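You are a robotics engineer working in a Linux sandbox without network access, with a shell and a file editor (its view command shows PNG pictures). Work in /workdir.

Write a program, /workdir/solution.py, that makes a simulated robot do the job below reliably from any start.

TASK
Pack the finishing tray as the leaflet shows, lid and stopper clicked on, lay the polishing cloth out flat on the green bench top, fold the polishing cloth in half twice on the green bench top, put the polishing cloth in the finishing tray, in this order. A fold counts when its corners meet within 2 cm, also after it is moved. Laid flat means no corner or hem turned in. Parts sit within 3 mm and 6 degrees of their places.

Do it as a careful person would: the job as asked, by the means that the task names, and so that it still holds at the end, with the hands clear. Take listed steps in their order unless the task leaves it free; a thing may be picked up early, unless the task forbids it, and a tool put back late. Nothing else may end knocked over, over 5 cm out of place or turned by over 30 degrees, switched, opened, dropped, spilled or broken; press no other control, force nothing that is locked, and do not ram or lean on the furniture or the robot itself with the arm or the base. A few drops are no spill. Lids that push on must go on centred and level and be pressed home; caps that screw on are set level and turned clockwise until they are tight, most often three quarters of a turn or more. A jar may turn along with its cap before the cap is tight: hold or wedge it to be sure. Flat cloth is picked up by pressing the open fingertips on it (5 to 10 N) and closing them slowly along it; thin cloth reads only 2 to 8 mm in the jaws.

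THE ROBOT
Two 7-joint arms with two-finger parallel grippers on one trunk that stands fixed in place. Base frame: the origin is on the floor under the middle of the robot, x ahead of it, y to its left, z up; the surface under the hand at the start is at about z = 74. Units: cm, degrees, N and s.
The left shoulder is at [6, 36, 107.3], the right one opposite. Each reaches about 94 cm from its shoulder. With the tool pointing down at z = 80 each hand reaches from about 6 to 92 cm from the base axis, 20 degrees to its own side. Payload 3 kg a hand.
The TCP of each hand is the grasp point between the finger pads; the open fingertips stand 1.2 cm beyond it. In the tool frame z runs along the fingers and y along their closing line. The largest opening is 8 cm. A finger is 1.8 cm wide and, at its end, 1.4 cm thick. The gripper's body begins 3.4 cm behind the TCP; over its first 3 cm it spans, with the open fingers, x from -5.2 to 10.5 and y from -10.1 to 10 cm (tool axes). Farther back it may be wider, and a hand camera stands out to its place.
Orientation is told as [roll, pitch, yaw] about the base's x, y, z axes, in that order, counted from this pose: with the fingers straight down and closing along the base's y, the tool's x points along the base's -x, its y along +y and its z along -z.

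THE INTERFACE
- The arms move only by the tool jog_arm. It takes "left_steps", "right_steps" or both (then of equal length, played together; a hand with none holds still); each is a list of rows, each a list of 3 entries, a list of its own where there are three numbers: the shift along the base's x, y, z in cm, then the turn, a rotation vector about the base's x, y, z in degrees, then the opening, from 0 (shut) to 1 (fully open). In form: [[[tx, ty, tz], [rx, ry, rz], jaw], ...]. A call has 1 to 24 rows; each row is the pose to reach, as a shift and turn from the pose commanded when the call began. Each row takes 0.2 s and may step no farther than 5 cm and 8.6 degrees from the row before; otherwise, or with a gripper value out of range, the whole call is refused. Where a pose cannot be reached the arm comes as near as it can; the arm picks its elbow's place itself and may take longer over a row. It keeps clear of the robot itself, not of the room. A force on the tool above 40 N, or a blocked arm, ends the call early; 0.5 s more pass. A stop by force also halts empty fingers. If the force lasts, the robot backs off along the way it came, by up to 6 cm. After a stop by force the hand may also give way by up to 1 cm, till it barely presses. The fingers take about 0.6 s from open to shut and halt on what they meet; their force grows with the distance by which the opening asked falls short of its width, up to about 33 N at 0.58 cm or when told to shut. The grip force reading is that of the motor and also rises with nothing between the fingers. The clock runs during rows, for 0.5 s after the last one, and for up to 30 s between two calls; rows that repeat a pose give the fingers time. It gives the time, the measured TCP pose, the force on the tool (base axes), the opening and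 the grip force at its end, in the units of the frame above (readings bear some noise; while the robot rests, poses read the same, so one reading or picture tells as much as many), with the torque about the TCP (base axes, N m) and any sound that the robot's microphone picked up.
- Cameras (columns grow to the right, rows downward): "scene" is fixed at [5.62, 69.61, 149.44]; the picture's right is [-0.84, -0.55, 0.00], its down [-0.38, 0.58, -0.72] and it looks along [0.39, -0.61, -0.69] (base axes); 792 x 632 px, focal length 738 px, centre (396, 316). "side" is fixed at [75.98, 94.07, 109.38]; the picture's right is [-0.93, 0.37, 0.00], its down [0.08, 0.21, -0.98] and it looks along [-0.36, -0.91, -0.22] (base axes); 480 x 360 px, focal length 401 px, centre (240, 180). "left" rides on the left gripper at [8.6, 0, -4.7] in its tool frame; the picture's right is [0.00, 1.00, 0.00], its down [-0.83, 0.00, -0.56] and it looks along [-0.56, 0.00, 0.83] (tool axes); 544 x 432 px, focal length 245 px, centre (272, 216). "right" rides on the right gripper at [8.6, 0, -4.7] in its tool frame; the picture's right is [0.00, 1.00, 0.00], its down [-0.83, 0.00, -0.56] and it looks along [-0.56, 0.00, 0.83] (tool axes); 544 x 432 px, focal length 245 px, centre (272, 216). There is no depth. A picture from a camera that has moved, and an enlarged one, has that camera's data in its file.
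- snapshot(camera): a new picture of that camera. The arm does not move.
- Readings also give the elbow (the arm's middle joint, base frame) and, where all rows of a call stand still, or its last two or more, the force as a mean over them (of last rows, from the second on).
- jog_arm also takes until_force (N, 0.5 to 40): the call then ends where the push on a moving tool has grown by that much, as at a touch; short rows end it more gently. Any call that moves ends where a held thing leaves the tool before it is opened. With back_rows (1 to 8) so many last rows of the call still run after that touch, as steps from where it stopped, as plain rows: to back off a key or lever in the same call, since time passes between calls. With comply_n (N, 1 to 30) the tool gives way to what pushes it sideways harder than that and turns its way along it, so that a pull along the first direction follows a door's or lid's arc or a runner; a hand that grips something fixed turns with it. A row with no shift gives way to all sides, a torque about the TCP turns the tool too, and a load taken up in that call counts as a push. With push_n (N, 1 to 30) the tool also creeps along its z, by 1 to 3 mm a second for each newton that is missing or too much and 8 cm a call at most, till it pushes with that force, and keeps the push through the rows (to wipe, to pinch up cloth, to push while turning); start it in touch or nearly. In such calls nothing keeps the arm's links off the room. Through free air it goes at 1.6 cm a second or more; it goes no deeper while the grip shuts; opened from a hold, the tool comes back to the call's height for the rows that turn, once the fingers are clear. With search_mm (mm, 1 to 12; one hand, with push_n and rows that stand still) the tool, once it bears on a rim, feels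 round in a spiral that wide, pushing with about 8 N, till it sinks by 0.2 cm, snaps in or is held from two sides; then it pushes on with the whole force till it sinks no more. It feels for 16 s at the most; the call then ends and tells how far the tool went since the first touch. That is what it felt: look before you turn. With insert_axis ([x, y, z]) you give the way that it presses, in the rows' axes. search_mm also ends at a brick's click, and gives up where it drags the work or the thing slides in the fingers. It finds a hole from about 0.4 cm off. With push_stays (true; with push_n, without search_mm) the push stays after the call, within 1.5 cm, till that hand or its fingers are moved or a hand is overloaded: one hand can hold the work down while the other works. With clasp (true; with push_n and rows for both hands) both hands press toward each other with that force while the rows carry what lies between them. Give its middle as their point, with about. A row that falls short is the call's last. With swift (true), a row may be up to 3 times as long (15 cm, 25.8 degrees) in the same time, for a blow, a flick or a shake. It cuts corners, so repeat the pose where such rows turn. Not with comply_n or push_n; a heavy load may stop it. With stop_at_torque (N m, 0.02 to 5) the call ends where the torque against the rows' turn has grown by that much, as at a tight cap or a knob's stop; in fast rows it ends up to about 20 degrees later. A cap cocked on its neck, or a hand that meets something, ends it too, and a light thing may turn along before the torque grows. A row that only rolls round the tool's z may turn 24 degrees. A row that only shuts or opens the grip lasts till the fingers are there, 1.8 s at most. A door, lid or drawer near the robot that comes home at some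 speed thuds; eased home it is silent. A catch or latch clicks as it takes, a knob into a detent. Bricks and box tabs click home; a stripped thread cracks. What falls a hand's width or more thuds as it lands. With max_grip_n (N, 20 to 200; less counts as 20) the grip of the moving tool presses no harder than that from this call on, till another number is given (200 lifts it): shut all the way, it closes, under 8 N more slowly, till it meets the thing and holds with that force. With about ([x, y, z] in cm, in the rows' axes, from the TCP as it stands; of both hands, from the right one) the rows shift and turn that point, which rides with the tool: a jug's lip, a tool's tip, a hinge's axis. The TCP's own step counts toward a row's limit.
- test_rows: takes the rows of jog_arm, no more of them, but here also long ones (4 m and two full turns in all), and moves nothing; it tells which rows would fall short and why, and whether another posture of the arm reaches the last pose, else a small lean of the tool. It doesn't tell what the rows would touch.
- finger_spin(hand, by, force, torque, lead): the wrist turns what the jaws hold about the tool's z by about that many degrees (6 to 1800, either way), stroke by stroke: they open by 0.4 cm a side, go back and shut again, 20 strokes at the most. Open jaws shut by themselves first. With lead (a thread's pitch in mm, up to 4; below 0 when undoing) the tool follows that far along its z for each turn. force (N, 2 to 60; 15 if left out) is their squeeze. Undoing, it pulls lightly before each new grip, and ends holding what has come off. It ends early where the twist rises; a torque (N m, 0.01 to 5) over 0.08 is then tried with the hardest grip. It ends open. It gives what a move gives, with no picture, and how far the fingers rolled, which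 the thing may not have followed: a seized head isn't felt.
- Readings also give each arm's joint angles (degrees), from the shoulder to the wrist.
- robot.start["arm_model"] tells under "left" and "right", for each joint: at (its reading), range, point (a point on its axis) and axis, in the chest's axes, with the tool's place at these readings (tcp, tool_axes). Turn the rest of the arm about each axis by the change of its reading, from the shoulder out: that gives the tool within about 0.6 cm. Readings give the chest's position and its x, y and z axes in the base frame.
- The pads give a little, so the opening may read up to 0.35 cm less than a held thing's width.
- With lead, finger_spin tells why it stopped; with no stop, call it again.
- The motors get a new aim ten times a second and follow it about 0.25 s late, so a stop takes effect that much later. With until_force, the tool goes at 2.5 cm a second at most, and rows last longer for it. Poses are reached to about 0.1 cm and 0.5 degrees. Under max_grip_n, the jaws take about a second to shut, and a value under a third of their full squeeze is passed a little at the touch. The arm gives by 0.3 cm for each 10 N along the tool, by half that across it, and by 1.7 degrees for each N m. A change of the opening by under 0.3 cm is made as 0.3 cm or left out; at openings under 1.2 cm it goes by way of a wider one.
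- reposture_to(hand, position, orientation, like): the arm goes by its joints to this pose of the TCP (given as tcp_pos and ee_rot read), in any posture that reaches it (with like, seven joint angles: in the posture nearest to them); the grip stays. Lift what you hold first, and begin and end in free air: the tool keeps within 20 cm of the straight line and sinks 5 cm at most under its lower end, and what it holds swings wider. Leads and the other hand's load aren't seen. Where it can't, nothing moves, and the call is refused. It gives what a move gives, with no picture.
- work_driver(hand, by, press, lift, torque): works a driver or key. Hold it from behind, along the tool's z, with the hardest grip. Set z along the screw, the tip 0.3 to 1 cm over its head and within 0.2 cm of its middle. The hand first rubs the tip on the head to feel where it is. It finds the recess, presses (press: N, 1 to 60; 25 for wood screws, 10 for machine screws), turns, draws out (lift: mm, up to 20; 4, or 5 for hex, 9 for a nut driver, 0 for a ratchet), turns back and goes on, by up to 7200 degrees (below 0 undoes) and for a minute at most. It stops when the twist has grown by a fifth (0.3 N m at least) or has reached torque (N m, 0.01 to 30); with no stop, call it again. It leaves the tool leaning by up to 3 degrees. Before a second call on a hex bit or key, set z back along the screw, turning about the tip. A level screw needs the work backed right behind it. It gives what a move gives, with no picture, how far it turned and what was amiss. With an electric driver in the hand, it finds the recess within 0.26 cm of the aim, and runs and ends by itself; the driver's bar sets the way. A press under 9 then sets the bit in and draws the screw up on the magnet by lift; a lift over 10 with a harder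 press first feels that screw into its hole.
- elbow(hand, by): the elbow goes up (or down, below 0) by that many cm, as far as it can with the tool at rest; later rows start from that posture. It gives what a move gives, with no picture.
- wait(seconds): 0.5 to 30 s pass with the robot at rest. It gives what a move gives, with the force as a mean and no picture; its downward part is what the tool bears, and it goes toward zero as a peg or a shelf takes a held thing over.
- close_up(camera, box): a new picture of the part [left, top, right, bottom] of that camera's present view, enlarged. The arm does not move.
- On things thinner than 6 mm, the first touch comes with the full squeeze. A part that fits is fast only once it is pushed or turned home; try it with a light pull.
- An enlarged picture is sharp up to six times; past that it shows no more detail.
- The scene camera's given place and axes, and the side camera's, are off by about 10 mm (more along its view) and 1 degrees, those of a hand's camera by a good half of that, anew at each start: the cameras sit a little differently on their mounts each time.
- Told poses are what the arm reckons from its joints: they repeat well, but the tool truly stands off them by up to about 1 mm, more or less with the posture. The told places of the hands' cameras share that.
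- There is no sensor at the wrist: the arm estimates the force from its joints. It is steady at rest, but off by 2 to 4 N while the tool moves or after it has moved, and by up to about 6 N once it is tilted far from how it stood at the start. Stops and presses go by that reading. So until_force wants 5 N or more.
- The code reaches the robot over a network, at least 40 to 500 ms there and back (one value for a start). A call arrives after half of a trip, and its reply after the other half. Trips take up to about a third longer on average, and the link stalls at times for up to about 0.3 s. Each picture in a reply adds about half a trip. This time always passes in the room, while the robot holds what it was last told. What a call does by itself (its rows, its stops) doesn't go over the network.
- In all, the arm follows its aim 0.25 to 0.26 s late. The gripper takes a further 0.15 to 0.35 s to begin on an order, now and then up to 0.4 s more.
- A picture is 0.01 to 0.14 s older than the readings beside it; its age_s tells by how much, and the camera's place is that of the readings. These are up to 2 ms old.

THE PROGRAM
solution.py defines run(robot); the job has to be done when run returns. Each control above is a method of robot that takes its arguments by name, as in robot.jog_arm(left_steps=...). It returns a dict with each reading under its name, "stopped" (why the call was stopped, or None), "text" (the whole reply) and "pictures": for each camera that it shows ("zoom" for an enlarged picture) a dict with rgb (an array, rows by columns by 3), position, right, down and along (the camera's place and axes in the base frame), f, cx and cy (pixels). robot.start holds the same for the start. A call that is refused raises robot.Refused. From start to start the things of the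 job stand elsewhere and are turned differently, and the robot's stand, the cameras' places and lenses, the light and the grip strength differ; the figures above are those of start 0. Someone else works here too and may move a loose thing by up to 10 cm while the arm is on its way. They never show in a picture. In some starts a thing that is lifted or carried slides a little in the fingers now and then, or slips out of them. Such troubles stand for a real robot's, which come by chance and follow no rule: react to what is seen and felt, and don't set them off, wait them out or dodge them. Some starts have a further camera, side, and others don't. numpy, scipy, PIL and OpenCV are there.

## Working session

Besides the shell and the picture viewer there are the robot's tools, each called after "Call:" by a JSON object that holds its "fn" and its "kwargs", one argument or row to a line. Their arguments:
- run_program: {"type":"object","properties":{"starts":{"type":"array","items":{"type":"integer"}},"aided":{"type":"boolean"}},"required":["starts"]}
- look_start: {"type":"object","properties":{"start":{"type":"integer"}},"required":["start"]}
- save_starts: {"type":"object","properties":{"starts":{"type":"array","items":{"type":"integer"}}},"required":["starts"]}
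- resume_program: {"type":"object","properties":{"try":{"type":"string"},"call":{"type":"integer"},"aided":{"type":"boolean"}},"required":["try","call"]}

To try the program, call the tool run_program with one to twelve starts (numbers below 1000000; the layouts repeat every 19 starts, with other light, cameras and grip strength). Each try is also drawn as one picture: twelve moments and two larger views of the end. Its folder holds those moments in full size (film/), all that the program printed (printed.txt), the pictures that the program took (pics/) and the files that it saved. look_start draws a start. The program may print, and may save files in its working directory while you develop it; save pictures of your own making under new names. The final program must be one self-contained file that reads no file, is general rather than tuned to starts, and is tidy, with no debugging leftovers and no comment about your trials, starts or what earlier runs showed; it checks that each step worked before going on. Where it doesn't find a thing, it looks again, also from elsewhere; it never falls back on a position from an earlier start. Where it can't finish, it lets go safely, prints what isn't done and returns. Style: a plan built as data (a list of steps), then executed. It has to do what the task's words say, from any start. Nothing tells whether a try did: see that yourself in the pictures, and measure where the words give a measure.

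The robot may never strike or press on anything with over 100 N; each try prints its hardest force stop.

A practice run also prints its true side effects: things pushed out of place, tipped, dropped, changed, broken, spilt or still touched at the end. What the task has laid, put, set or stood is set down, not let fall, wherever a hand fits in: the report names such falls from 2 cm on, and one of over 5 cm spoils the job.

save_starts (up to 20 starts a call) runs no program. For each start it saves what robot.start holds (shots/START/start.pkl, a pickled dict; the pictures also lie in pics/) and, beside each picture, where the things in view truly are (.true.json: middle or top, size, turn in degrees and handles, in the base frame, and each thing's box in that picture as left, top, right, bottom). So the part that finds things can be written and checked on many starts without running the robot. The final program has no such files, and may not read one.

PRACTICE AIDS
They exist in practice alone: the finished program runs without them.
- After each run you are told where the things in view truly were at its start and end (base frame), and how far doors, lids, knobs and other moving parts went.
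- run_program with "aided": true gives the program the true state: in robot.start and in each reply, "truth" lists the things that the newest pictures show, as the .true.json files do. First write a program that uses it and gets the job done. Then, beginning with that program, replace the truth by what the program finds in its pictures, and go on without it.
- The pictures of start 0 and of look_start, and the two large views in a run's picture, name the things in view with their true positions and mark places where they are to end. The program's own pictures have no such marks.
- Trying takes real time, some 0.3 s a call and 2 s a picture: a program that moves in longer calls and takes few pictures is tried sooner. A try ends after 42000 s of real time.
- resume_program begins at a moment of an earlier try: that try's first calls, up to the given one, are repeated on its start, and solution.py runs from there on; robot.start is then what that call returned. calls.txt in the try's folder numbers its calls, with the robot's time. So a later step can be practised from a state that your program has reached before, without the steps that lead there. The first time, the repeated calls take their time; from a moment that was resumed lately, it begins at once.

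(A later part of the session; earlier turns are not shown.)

View /workdir/v/a.png

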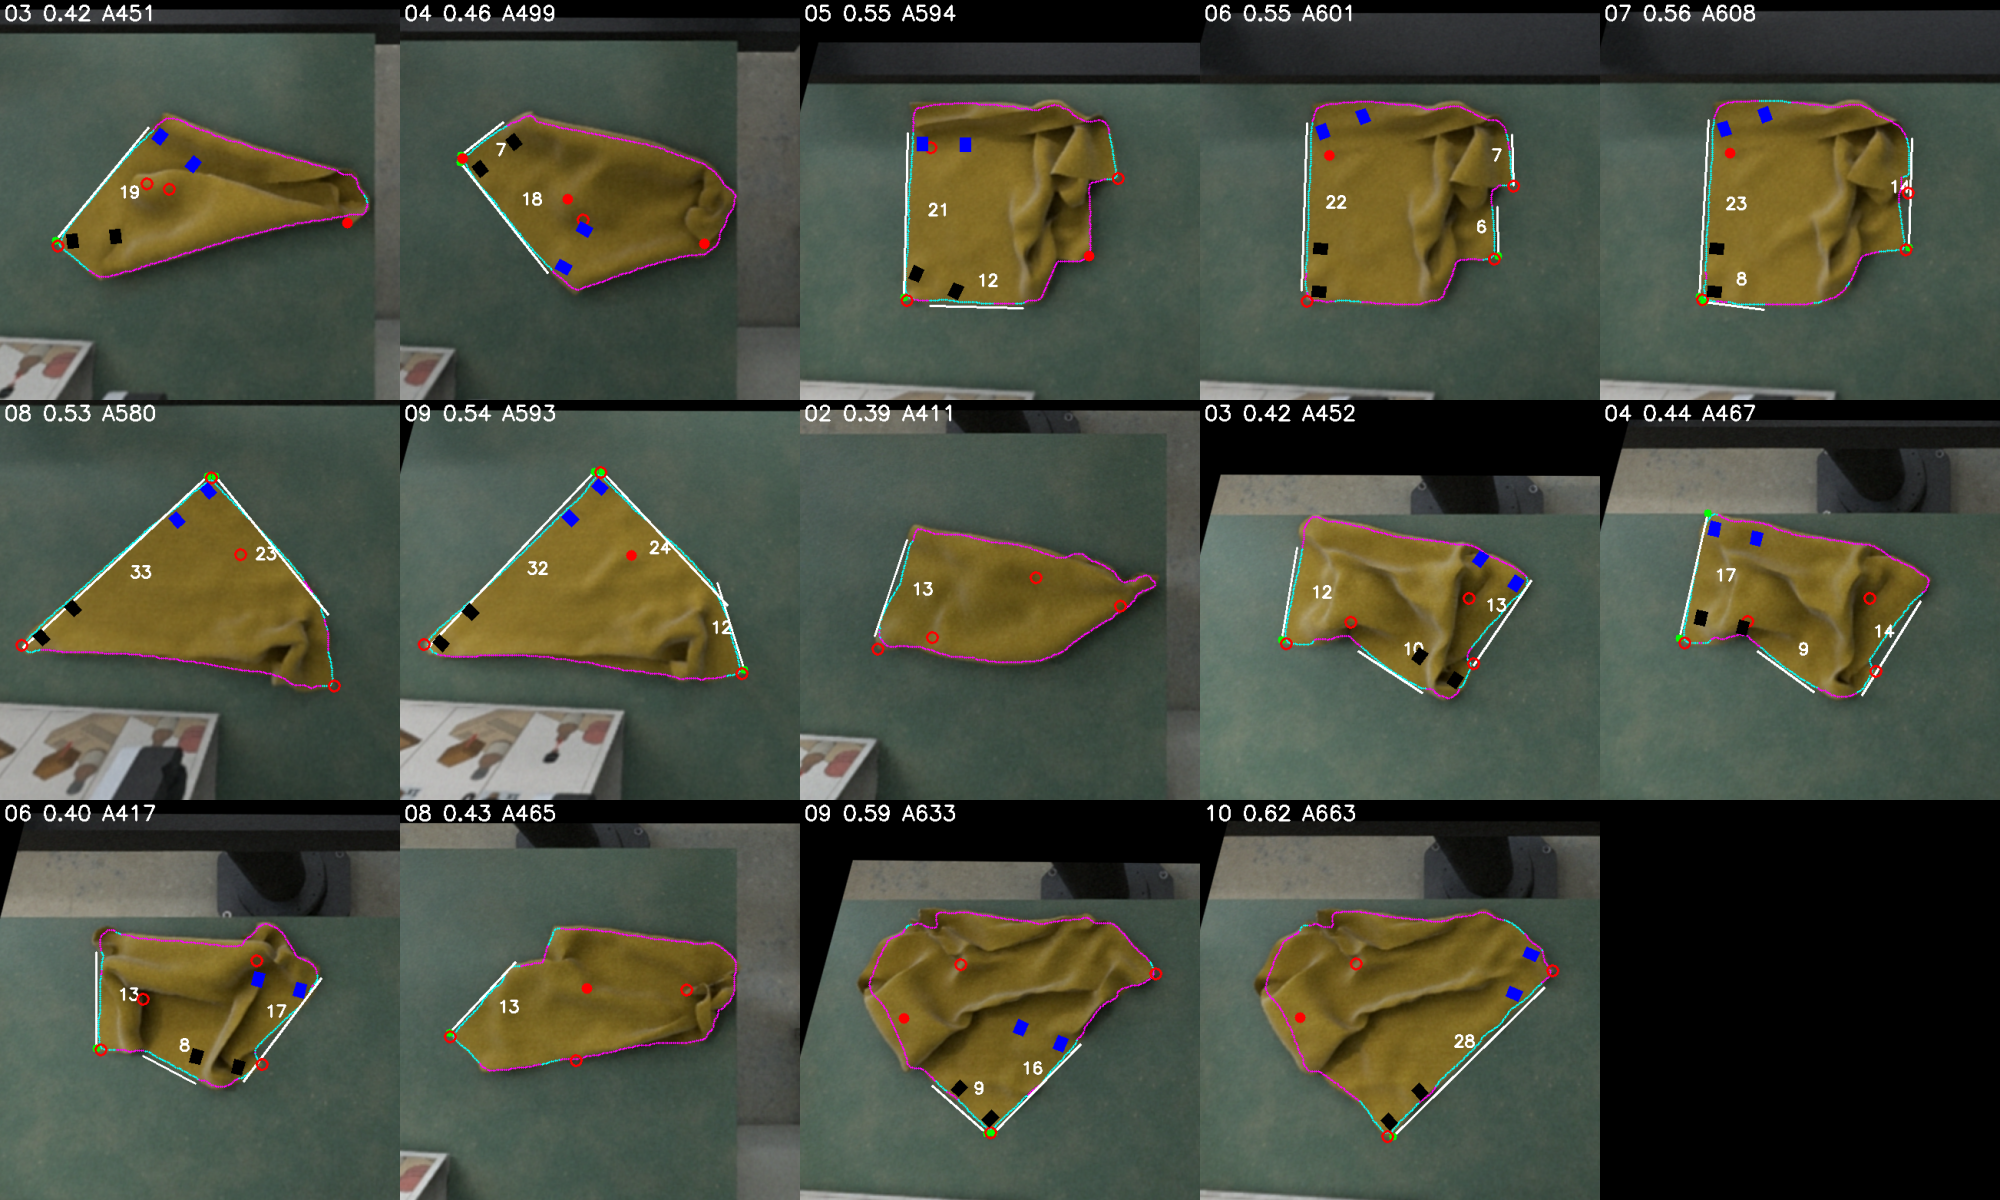

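```bash
cd /workdir && ls && wc -l src/* && cat build.sh && cat exp/g1.py && cat exp/f1.py && cat exp/common.py
```

```text
__pycache__
build.sh
crop.py
dev.py
exp
last.sh
lg.sh
pics
runs
sheet.py
shots
solution.py
src
src_old1
src_old2
start0
t1.py
t10.py
t11.py
t2.py
t3.py
t4.py
t5.py
t6.py
t7.py
t8.py
t9.py
v
variant.txt
   71 src/a_head.py
  198 src/b_rig.py
  101 src/c_see.py
  314 src/d_parts.py
  215 src/e_bench.py
  357 src/f_pack.py
  166 src/g_sheet.py
  295 src/h_cloth.py
   70 src/i_fold.py
 1787 total
#!/bin/bash
# usage: build.sh [experiment file]
cd /workdir
cat src/[a-y]_*.py > solution.py
if [ -n "$1" ]; then cat exp/common.py "$1" >> solution.py; else cat src/z_*.py >> solution.py; fi
python3 -m py_compile solution.py && wc -l solution.py
def run(robot):
    rig = Rig(robot)
    rig.follow({"left": [(np.array([38., 20, 100]), tool(), .5), (np.array([38., 20, 77]), tool(), .5)], "right": [(np.array([42., -8, 100]), tool(), .5), (np.array([42., -8, 77]), tool(), .5)]})
    for h in HANDS: rig.move(h, rig.pos(h) - UP * 3, step=0.25, until_force=6.0)
    shares = np.r_[1, 1, 1, 1, np.linspace(1, 0, 15)[1:], 0, 0]
    r = rig.follow({h: [(None, None, .5 * s) for s in shares] for h in HANDS}, push_n=8.0); print(r["text"][:900])
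    still = [[[0, 0, 0], [0, 0, 0], 0]] * 8
    for f in (18, 30):
        r = rig.call("jog_arm", right_steps=still, push_n=f); print(r["right_wrist_force"], r["right_tcp_pos"], r["stopped"])
    rig.follow({h: [(rig.pos(h) + UP * 10, None, None)] for h in HANDS})
def run(robot):
    rig = Rig(robot); rig.last_truth = robot.start.get("truth", [])
    site = Workplace(rig); pk = Packer(site)
    try:
        site.survey(); save_site(site)
        ok = pack_all(site, pk); save_site(site); print("packed", ok, rig.n); log("PACKED", ok, rig.n)
        if not ok: return
        ch = Folder(site)
        ch.spread(10); print("flat", rig.n)
        ch.fold_once(); ch.fold_again(); ch.stow()
    except Exception as e:
        print(traceback.format_exc()[-400:]); log("FAILED", repr(e))


import pickle, time, os, traceback
np.set_printoptions(precision=2, suppress=True, linewidth=200)
def truth(rig, name):
    for t in getattr(rig, "last_truth", [])[::-1]:
        if t["name"] == name and "centre" in t: return {k: v for k, v in t.items() if k not in ("name", "box", "size", "corners")}
_call = Rig.call
def _logged(self, name, **a):
    t0 = time.time()
    r = _call(self, name, **a)
    self.n = getattr(self, "n", 0) + 1
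    if "truth" in r:
        old = getattr(self, "last_truth", list(self.robot.start.get("truth", [])))
        self.last_truth = list({(t["name"], "top" in t): t for t in old + r["truth"]}.values())
    if name not in ("snapshot", "close_up", "test_rows"):
        hs = [h for h in HANDS if h + "_steps" in a or a.get("hand") == h] or HANDS
        extra = {k[:25]: v for k, v in r.items() if not k.startswith(("left", "right", "chest", "stop")) and k not in ("text", "truth", "pictures", "time_s")}
        log("#%d %s t=%.0f (%.0fs)" % (self.n, name.replace("jog_arm", ""), r.get("time_s", 0), time.time() - t0),
              *["%s %s %s w%.2f F%s e%.0f" % (h[0], r[h + "_tcp_pos"], [round(v) for v in r[h + "_ee_rot"]], r[h + "_grip_width"], r[h + "_wrist_force"], lean(self, h)) for h in hs],
              (r["stopped"] or "").replace("the force on the tool changed by as much as", "TOUCH")[:75], extra or "")
    return r
Rig.call = _logged
def lean(rig, h):
    wrist = rig.pos(h) - 20.7 * rig.axes(h)[:, 2] - SHOULDER[h]
    return SIDE[h] * (np.array(rig.state[h + "_elbow"]) - SHOULDER[h])[:2] @ across(unit(wrist[:2]))
def dump(name, obj):
    pickle.dump(obj, open(name + ".pkl", "wb"))
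def raw(view):
    return dict(rgb=view.rgb, f=view.f, cx=view.centre[0] + .5, cy=view.centre[1] + .5, position=view.told_pos,
                right=view.told_axes[:, 0], down=view.told_axes[:, 1], along=view.told_axes[:, 2])
_logf = open("log.txt", "a")
def log(*a):
    print(*a, file=_logf, flush=True)
def save_site(site):
    rig = site.rig
    dump("site", dict(corr=rig.correction, gain=rig.gain, bench=site.bench, leaflet=site.leaflet, tray=(site.tray.foot, site.tray.yaw), n=rig.n, lens=rig.lens, side="side" in rig.robot.start["pictures"]))
def resume(robot, folder, packed=PARTS):
    S = pickle.load(open("/workdir/runs/%s/site.pkl" % folder, "rb"))
    r = robot.wait(seconds=0.5)
    L = {h: (v["f"], v["centre"]) if isinstance(v, dict) else v for h, v in S["lens"].items()}
    r["pictures"] = {h: dict(f=L[h][0], cx=L[h][1][0], cy=L[h][1][1]) for h in HANDS}
    if S.get("side", True): r["pictures"]["side"] = None
    robot.start = r
    rig = Rig(robot); rig.last_truth = r.get("truth", []); rig.n = 1
    for h in HANDS:
        if rig.width(h) < 1.5: rig.jaw[h] = 0.0
    rig.correction, rig.gain = S["corr"], S["gain"]
    site = Workplace(rig); site.bench, site.leaflet, site.tray = S["bench"], S["leaflet"], Place(*S["tray"])
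    pk = Packer(site); pk.packed = list(packed)
    for p in packed: site.places[p] = pk.home(p)
    dump("site", S)
    return rig, site, pk
def shot(rig, im):
    rig.shots = getattr(rig, "shots", 0) + 1
    cv2.imwrite("shot_%02d.png" % rig.shots, im[:, :, ::-1])
def picture(view, o, t, tag):
    g = Grid(o.centre - 26, o.centre + 26, 0.1); im = view.sample(view.rgb, g.points(74.1)).copy()
    P = lambda p: tuple(int(v) for v in g.cells(p)[::-1])
    for p, r in zip(o.edge, o.raised): cv2.circle(im, P(p), 1, (0, 255, 255) if r < LOW else (255, 0, 255), -1)
    for h in o.hems():
        off = -0.7 * across(unit(h.ends[1] - h.ends[0]))
        cv2.line(im, P(h.ends[0] + off), P(h.ends[1] + off), (255, 255, 255), 2)
        cv2.putText(im, "%.0f" % h.length, P(h.ends.mean(0) - 3 * off), 0, 0.7, (255, 255, 255), 2)
        for e, c in zip(h.ends, h.corners):
            if c: cv2.circle(im, P(e + off), 5, (0, 255, 0), -1)
    if t:
        for k, p in enumerate(t["own_corners"]):
            cv2.circle(im, P(np.array(p)), 7, (255, 0, 0), 2 if p[2] < 74.4 else -1)
        tag += " %.2f" % t["lies_open"]
    cv2.putText(im, tag + " A%.0f" % o.area, (5, 26), 0, 0.9, (255, 255, 255), 2)
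    return im
def draw(rig, view, o, tag):
    shot(rig, picture(view, o, truth(rig, "polishing cloth"), tag)); rig.marked = rig.shots
def cloth_line(rig, tag):
    t = truth(rig, "polishing cloth")
    if t is None: return
    C = np.array(t["own_corners"]); D = sorted(np.linalg.norm(a - b) for i, a in enumerate(C) for b in C[:i])
    log("CLOTH #%d" % rig.n, tag, " ".join("%.1f,%.1f,%.1f" % (c[0], c[1], c[2] - 74) for c in C), "| pairs %.1f %.1f" % tuple(D[:2]) if D[-1] > 15 else "| spread %.1f" % D[-1], "top %.1f open %.2f" % (t["top_z"] - 74, t["lies_open"]))
def note(rig, views, o, tag):
    rig.looks = getattr(rig, "looks", 0) + 1
    q = o.quad(); cloth_line(rig, "look%d %s A%.0f sides %s" % (rig.looks, tag, o.area, np.linalg.norm(np.roll(q, -1, 0) - q, axis=1).round(1)))
    dump("look_%02d" % rig.looks, dict(views=[(raw(v), rig.correction[h]) for v, h in zip(views, HANDS * 2)], truth=truth(rig, "polishing cloth"), tag=tag))
    draw(rig, views[0], o, "%d %s" % (rig.looks, tag)); rig.last_o = o
def mark(rig, poses):
    poses = {h: (p.position, p.axes) for h, p in poses.items()}
    log("poses", [(h, np.round(p, 1), round(yaw_of(h, a)), np.round(a[:, 2], 2)) for h, (p, a) in poses.items()])
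    if not hasattr(rig, "last_o"): return
    f = "shot_%02d.png" % rig.marked; im = cv2.imread(f); g = Grid(rig.last_o.centre - 26, rig.last_o.centre + 26, 0.1)
    for p, a in poses.values():
        ends = [tuple(int(v) for v in g.cells(p + s * 2.3 * a[:, 1])[::-1]) for s in (1, -1)]
        cv2.line(im, *ends, (255, 0, 0), 4)
    cv2.imwrite(f, im)
def variant():
    f = "/workdir/variant.txt"; k = int(open(f).read()); open(f, "w").write(str(k + 1)); return k
def keep(rig, view, tag=""):
    im = view.rgb.copy(); t = truth(rig, "polishing cloth")
    for k, p in enumerate(t["own_corners"] if t else []):
        q = view.project(p).astype(int); cv2.circle(im, (int(q[0]), int(q[1])), 6, (255, 0, 0), 2)
    im = cv2.resize(im, (521, 521), interpolation=cv2.INTER_AREA)
    cv2.putText(im, tag, (5, 28), 0, 0.9, (255, 255, 255), 2)
    shot(rig, im)
def rel(rig, tag, cam=None, picture=False):
    if not getattr(rig, "last_truth", None): return
    view = rig.look(cam or ("side" if "side" in rig.robot.start["pictures"] else "scene"))
    cloth_line(rig, tag)
def in_hand(pk, tag):
    rig = pk.rig; h = pk.grasp.hand
    if not getattr(rig, "last_truth", None): return
    if tag == "taken": rig.close_look(h, rig.pos(h), 5)
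    t = truth(rig, pk.part.name)
    mid = pk.offset + pk.attitude[:, 2] * pk.part.height / 2
    log("inhand", tag, pk.part.name, ((np.array(t["centre"]) - rig.pos(h)) @ rig.axes(h) - mid).round(2), "tilt", t["tilt"], "w", rig.width(h))
def pack_all(site, pk, parts=PARTS):
    for part in parts:
        for _ in range(4):
            try:
                pk.pack(part); break
            except Trouble as e:
                print(e); log("TROUBLE", e)
                try: pk.put_aside()
                except Trouble as e2: log("TROUBLE2", e2)
        else: return False
    return True
```

```bash
cd /workdir && cat src/a_head.py src/b_rig.py
```

```text
from dataclasses import dataclass

import numpy as np
import cv2
from scipy import ndimage, optimize
from scipy.spatial.transform import Rotation

HANDS = ("left", "right")
SIDE = {"left": 1.0, "right": -1.0}
OTHER = {"left": "right", "right": "left"}
SHOULDER = {"left": np.array([6.0, 36.0, 107.3]), "right": np.array([6.0, -36.0, 107.3])}
BENCH_Z = 74.0
BENCH_TINT = np.array([0.82, 1.0, 0.87])
TIP = 1.2
FULL_OPEN = 8.0
TOOL_DOWN = np.diag([-1.0, 1.0, -1.0])
CAMERA_IN_TOOL = np.array([8.6, 0.0, -4.7])
CAMERA_AXES = np.array([[0.0, -0.827, -0.562], [1.0, 0.0, 0.0], [0.0, -0.562, 0.827]])
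AHEAD, LEFTWARD, UP = np.eye(3)


class Trouble(Exception):
    """A step could not be carried out."""


class Slipped(Trouble):
    """What the hand held has left the fingers."""


def unit(v):
    v = np.asarray(v, float)
    return v / max(np.linalg.norm(v), 1e-9)


def at(xy, z):
    return np.array([xy[0], xy[1], z], float)


def heading(deg):
    return np.array([np.cos(np.radians(deg)), np.sin(np.radians(deg))])


def bearing(v):
    return np.degrees(np.arctan2(v[1], v[0]))


def across(v):
    """The level vector turned a quarter turn to the left."""
    return np.stack([-v[..., 1], v[..., 0]], -1)


def wrap(deg, period=360.0):
    return (deg + period / 2) % period - period / 2


def turn(axis, deg):
    return Rotation.from_rotvec(unit(axis) * np.radians(deg)).as_matrix()


def angle_between(first, second):
    return np.degrees(Rotation.from_matrix(second @ first.T).magnitude())


def tool(yaw=0.0, pitch=0.0, roll=0.0):
    """Tool axes; a positive pitch swings the fingers toward the camera's side."""
    return Rotation.from_euler("xyz", [roll, pitch, yaw], degrees=True).as_matrix() @ TOOL_DOWN


def tip_height(axes):
    """How far the TCP stands above the fingers' lowest edge."""
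    return TIP * abs(axes[2, 2]) + 0.9 * abs(axes[2, 0])


# ---------------------------------------------------------------- cameras

class View:
    """A picture together with the place and axes of the camera that took it."""

    def __init__(self, picture, correction=None, gain=None):
        self.rgb = np.clip(picture["rgb"] * (1.0 if gain is None else gain), 0, 255).astype(np.uint8)
        self.f = float(picture["f"])
        self.centre = np.array([picture["cx"], picture["cy"]], float) - 0.5
        self.told_pos = np.array(picture["position"], float)
        told = np.column_stack([picture["right"], picture["down"], picture["along"]])
        self.told_axes = Rotation.from_matrix(told).as_matrix()
        self.correct(np.zeros(6) if correction is None else correction)

    def correct(self, correction):
        self.pos = self.told_pos + self.told_axes @ correction[:3]
        self.axes = self.told_axes @ Rotation.from_rotvec(np.radians(correction[3:6])).as_matrix()

    def project(self, points):
        local = (np.asarray(points, float) - self.pos) @ self.axes
        return self.centre + self.f * local[..., :2] / np.maximum(local[..., 2:], 1e-3)

    def rays(self, pixels):
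        flat = (np.asarray(pixels, float) - self.centre) / self.f
        return np.concatenate([flat, np.ones(flat.shape[:-1] + (1,))], -1) @ self.axes.T

    def on_plane(self, pixels, z):
        rays = self.rays(pixels)
        return self.pos + rays * ((z - self.pos[2]) / np.minimum(rays[..., 2:], -1e-3))

    def sample(self, image, points, border=0):
        px = np.clip(self.project(points), -1e4, 1e4).astype(np.float32)
        flat = px.reshape(-1, px.shape[-2], 2)
        out = cv2.remap(image, flat[..., 0], flat[..., 1], cv2.INTER_LINEAR,
                        borderMode=cv2.BORDER_CONSTANT, borderValue=border)
        return out.reshape(px.shape[:-1] + image.shape[2:])


class Grid:
    """A level raster over the bench: rows run along the base's x, columns along its y."""

    def __init__(self, low, high, cell):
        self.low, self.cell = np.array(low, float), cell
        self.shape = tuple(np.ceil((np.array(high) - self.low) / cell).astype(int) + 1)

    def points(self, z):
        return self.world(np.moveaxis(np.indices(self.shape), 0, -1), z)

    def world(self, cells, z=None):
        xy = self.low + self.cell * np.asarray(cells, float)
        return xy if z is None else np.concatenate([xy, np.full(xy.shape[:-1] + (1,), z)], -1)

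    def cells(self, xy):
        return (np.asarray(xy, float)[..., :2] - self.low) / self.cell


# ---------------------------------------------------------------- arms

NEAREST, FARTHEST = 22.3, 69.0


def stretch(hand, position, axes):
    """How far the wrist would stand from the shoulder."""
    arm = position - 20.7 * axes[:, 2] - SHOULDER[hand]
    along = arm @ axes[:, 2]
    return np.hypot(np.linalg.norm(arm - along * axes[:, 2]) - 8.8, along)


def yaw_of(hand, axes):
    """The tool's yaw, counted the way round that this hand's last joint can take."""
    return wrap(bearing(axes[:, 1]) - 90 + 50 * SIDE[hand]) - 50 * SIDE[hand]


def twist(hand, position, axes):
    """The last joint's turn from the arm's plane; positive toward its nearer stop."""
    return SIDE[hand] * (yaw_of(hand, axes) - bearing(position - SHOULDER[hand]))


def between(hand, first, last, share):
    """Tool axes on the way from first to last, turning the way round that the last joint can take."""
    yaws = yaw_of(hand, first), yaw_of(hand, last)
    leans = turn(UP, -yaws[0]) @ first, turn(UP, -yaws[1]) @ last
    change = Rotation.from_matrix(leans[1] @ leans[0].T).as_rotvec()
    return turn(UP, yaws[0] + share * (yaws[1] - yaws[0])) @ Rotation.from_rotvec(share * change).as_matrix() @ leans[0]


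def reachable(hand, position, axes):
    """Whether the hand can take this pose and rise straight up from it."""
    nearest = min(stretch(hand, position + UP * rise, axes) for rise in (0, 6, 12, 18))
    return (nearest > NEAREST + 0.5 and stretch(hand, position, axes) < FARTHEST
            and -185 < twist(hand, position, axes) < 108)


def keep_off(hand, position, axes):
    """The position, moved away from the shoulder if the elbow could not fold that far."""
    while stretch(hand, position, axes) < NEAREST:
        position = position + 0.2 * unit(at(position - 20.7 * axes[:, 2] - SHOULDER[hand], 0))
    return position


class Rig:
    """The two arms and their cameras, driven by poses in the base frame."""

    def __init__(self, robot):
        self.robot = robot
        self.state = dict(robot.start)
        self.jaw = {h: min(1.0, self.width(h) / FULL_OPEN) for h in HANDS}
        pictures = robot.start["pictures"] or {h: robot.snapshot(camera=h)["pictures"][h] for h in HANDS}
        self.lens = {h: (pictures[h]["f"], np.array([pictures[h]["cx"], pictures[h]["cy"]])) for h in HANDS}
        self.correction = {}
        self.gain = {}
        self.heard = ""

    def call(self, name, **arguments):
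        reply = getattr(self.robot, name)(**arguments)
        if "left_tcp_pos" in reply:
            self.state = reply
        self.heard += str(reply.get("heard") or "")
        return reply

    def pos(self, hand):
        return np.array(self.state[hand + "_tcp_pos"], float)

    def axes(self, hand):
        roll, pitch, yaw = self.state[hand + "_ee_rot"]
        return tool(yaw, pitch, roll)

    def width(self, hand):
        return self.state[hand + "_grip_width"]

    def force(self, hand):
        return np.array(self.state[hand + "_wrist_force"], float)

    def rows(self, paths, step, swing):
        """Rows for {hand: [(position, axes, opening), ...]}; None keeps a part of the pose."""
        now = {h: (self.pos(h), self.axes(h), self.jaw[h]) for h in paths}
        origin = dict(now)
        rows = {h: [] for h in paths}
        for leg in zip(*paths.values()):
            goal = {h: tuple(old if new is None else new for old, new in zip(now[h], pose))
                    for h, pose in zip(paths, leg)}
            spin = {h: Rotation.from_matrix(goal[h][1] @ now[h][1].T).as_rotvec() for h in paths}
            count = max(max(np.linalg.norm(goal[h][0] - now[h][0]) / step,
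                            np.degrees(np.linalg.norm(spin[h])) / swing) for h in paths)
            count = max(1, int(np.ceil(count - 1e-6)))
            for h in paths:
                for share in np.arange(1, count + 1) / count:
                    axes = Rotation.from_rotvec(share * spin[h]).as_matrix() @ now[h][1]
                    rows[h].append((keep_off(h, now[h][0] + share * (goal[h][0] - now[h][0]), axes), axes,
                                    now[h][2] + share * (goal[h][2] - now[h][2])))
            now = goal
        return origin, rows

    def follow(self, paths, step=4.0, swing=8.0, **options):
        """Move the hands together through their waypoints; ends early where a call is stopped."""
        origin, rows = self.rows(paths, step, swing)
        total = len(next(iter(rows.values())))
        size = int(np.ceil(total / np.ceil(total / 21)))
        for first in range(0, total, size):
            steps = {}
            for h in paths:
                chunk = rows[h][first:first + size]
                steps[h + "_steps"] = [
                    [(p - origin[h][0]).tolist(),
                     Rotation.from_matrix(axes @ origin[h][1].T).as_rotvec(degrees=True).tolist(),
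                     float(np.clip(jaw, 0, 1))] for p, axes, jaw in chunk]
                origin[h] = chunk[-1]
                self.jaw[h] = chunk[-1][2]
            reply = self.call("jog_arm", **steps, **options)
            if reply["stopped"]:
                break
        return reply

    def move(self, hand, position=None, axes=None, jaw=None, **options):
        return self.follow({hand: [(position, axes, jaw)]}, **options)

    def raise_elbows(self):
        """Bring back an elbow that has swung in toward the other arm."""
        for h in HANDS:
            wrist = self.pos(h) - 20.7 * self.axes(h)[:, 2] - SHOULDER[h]
            if SIDE[h] * (self.state[h + "_elbow"] - SHOULDER[h])[:2] @ across(unit(wrist[:2])) < -6:
                self.call("elbow", hand=h, by=20)

    def look(self, camera):
        picture = self.call("snapshot", camera=camera)["pictures"][camera]
        return View(picture, self.correction.get(camera), self.gain.get(camera))

    def close_look(self, hand, point, radius):
        """An enlarged picture, from the hand's camera, of what lies round this point."""
        local = ((point - self.pos(hand)) @ self.axes(hand) - CAMERA_IN_TOOL) @ CAMERA_AXES
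        focal, centre = self.lens[hand]
        half = min(focal * radius / local[2] / centre[1], 1.0) * centre
        middle = np.clip(centre + focal * local[:2] / local[2], half, 2 * centre - half)
        box = [int(round(edge)) for edge in (*(middle - half), *(middle + half))]
        picture = self.call("close_up", camera=hand, box=box)["pictures"]["zoom"]
        return View(picture, self.correction.get(hand), self.gain.get(hand))
```

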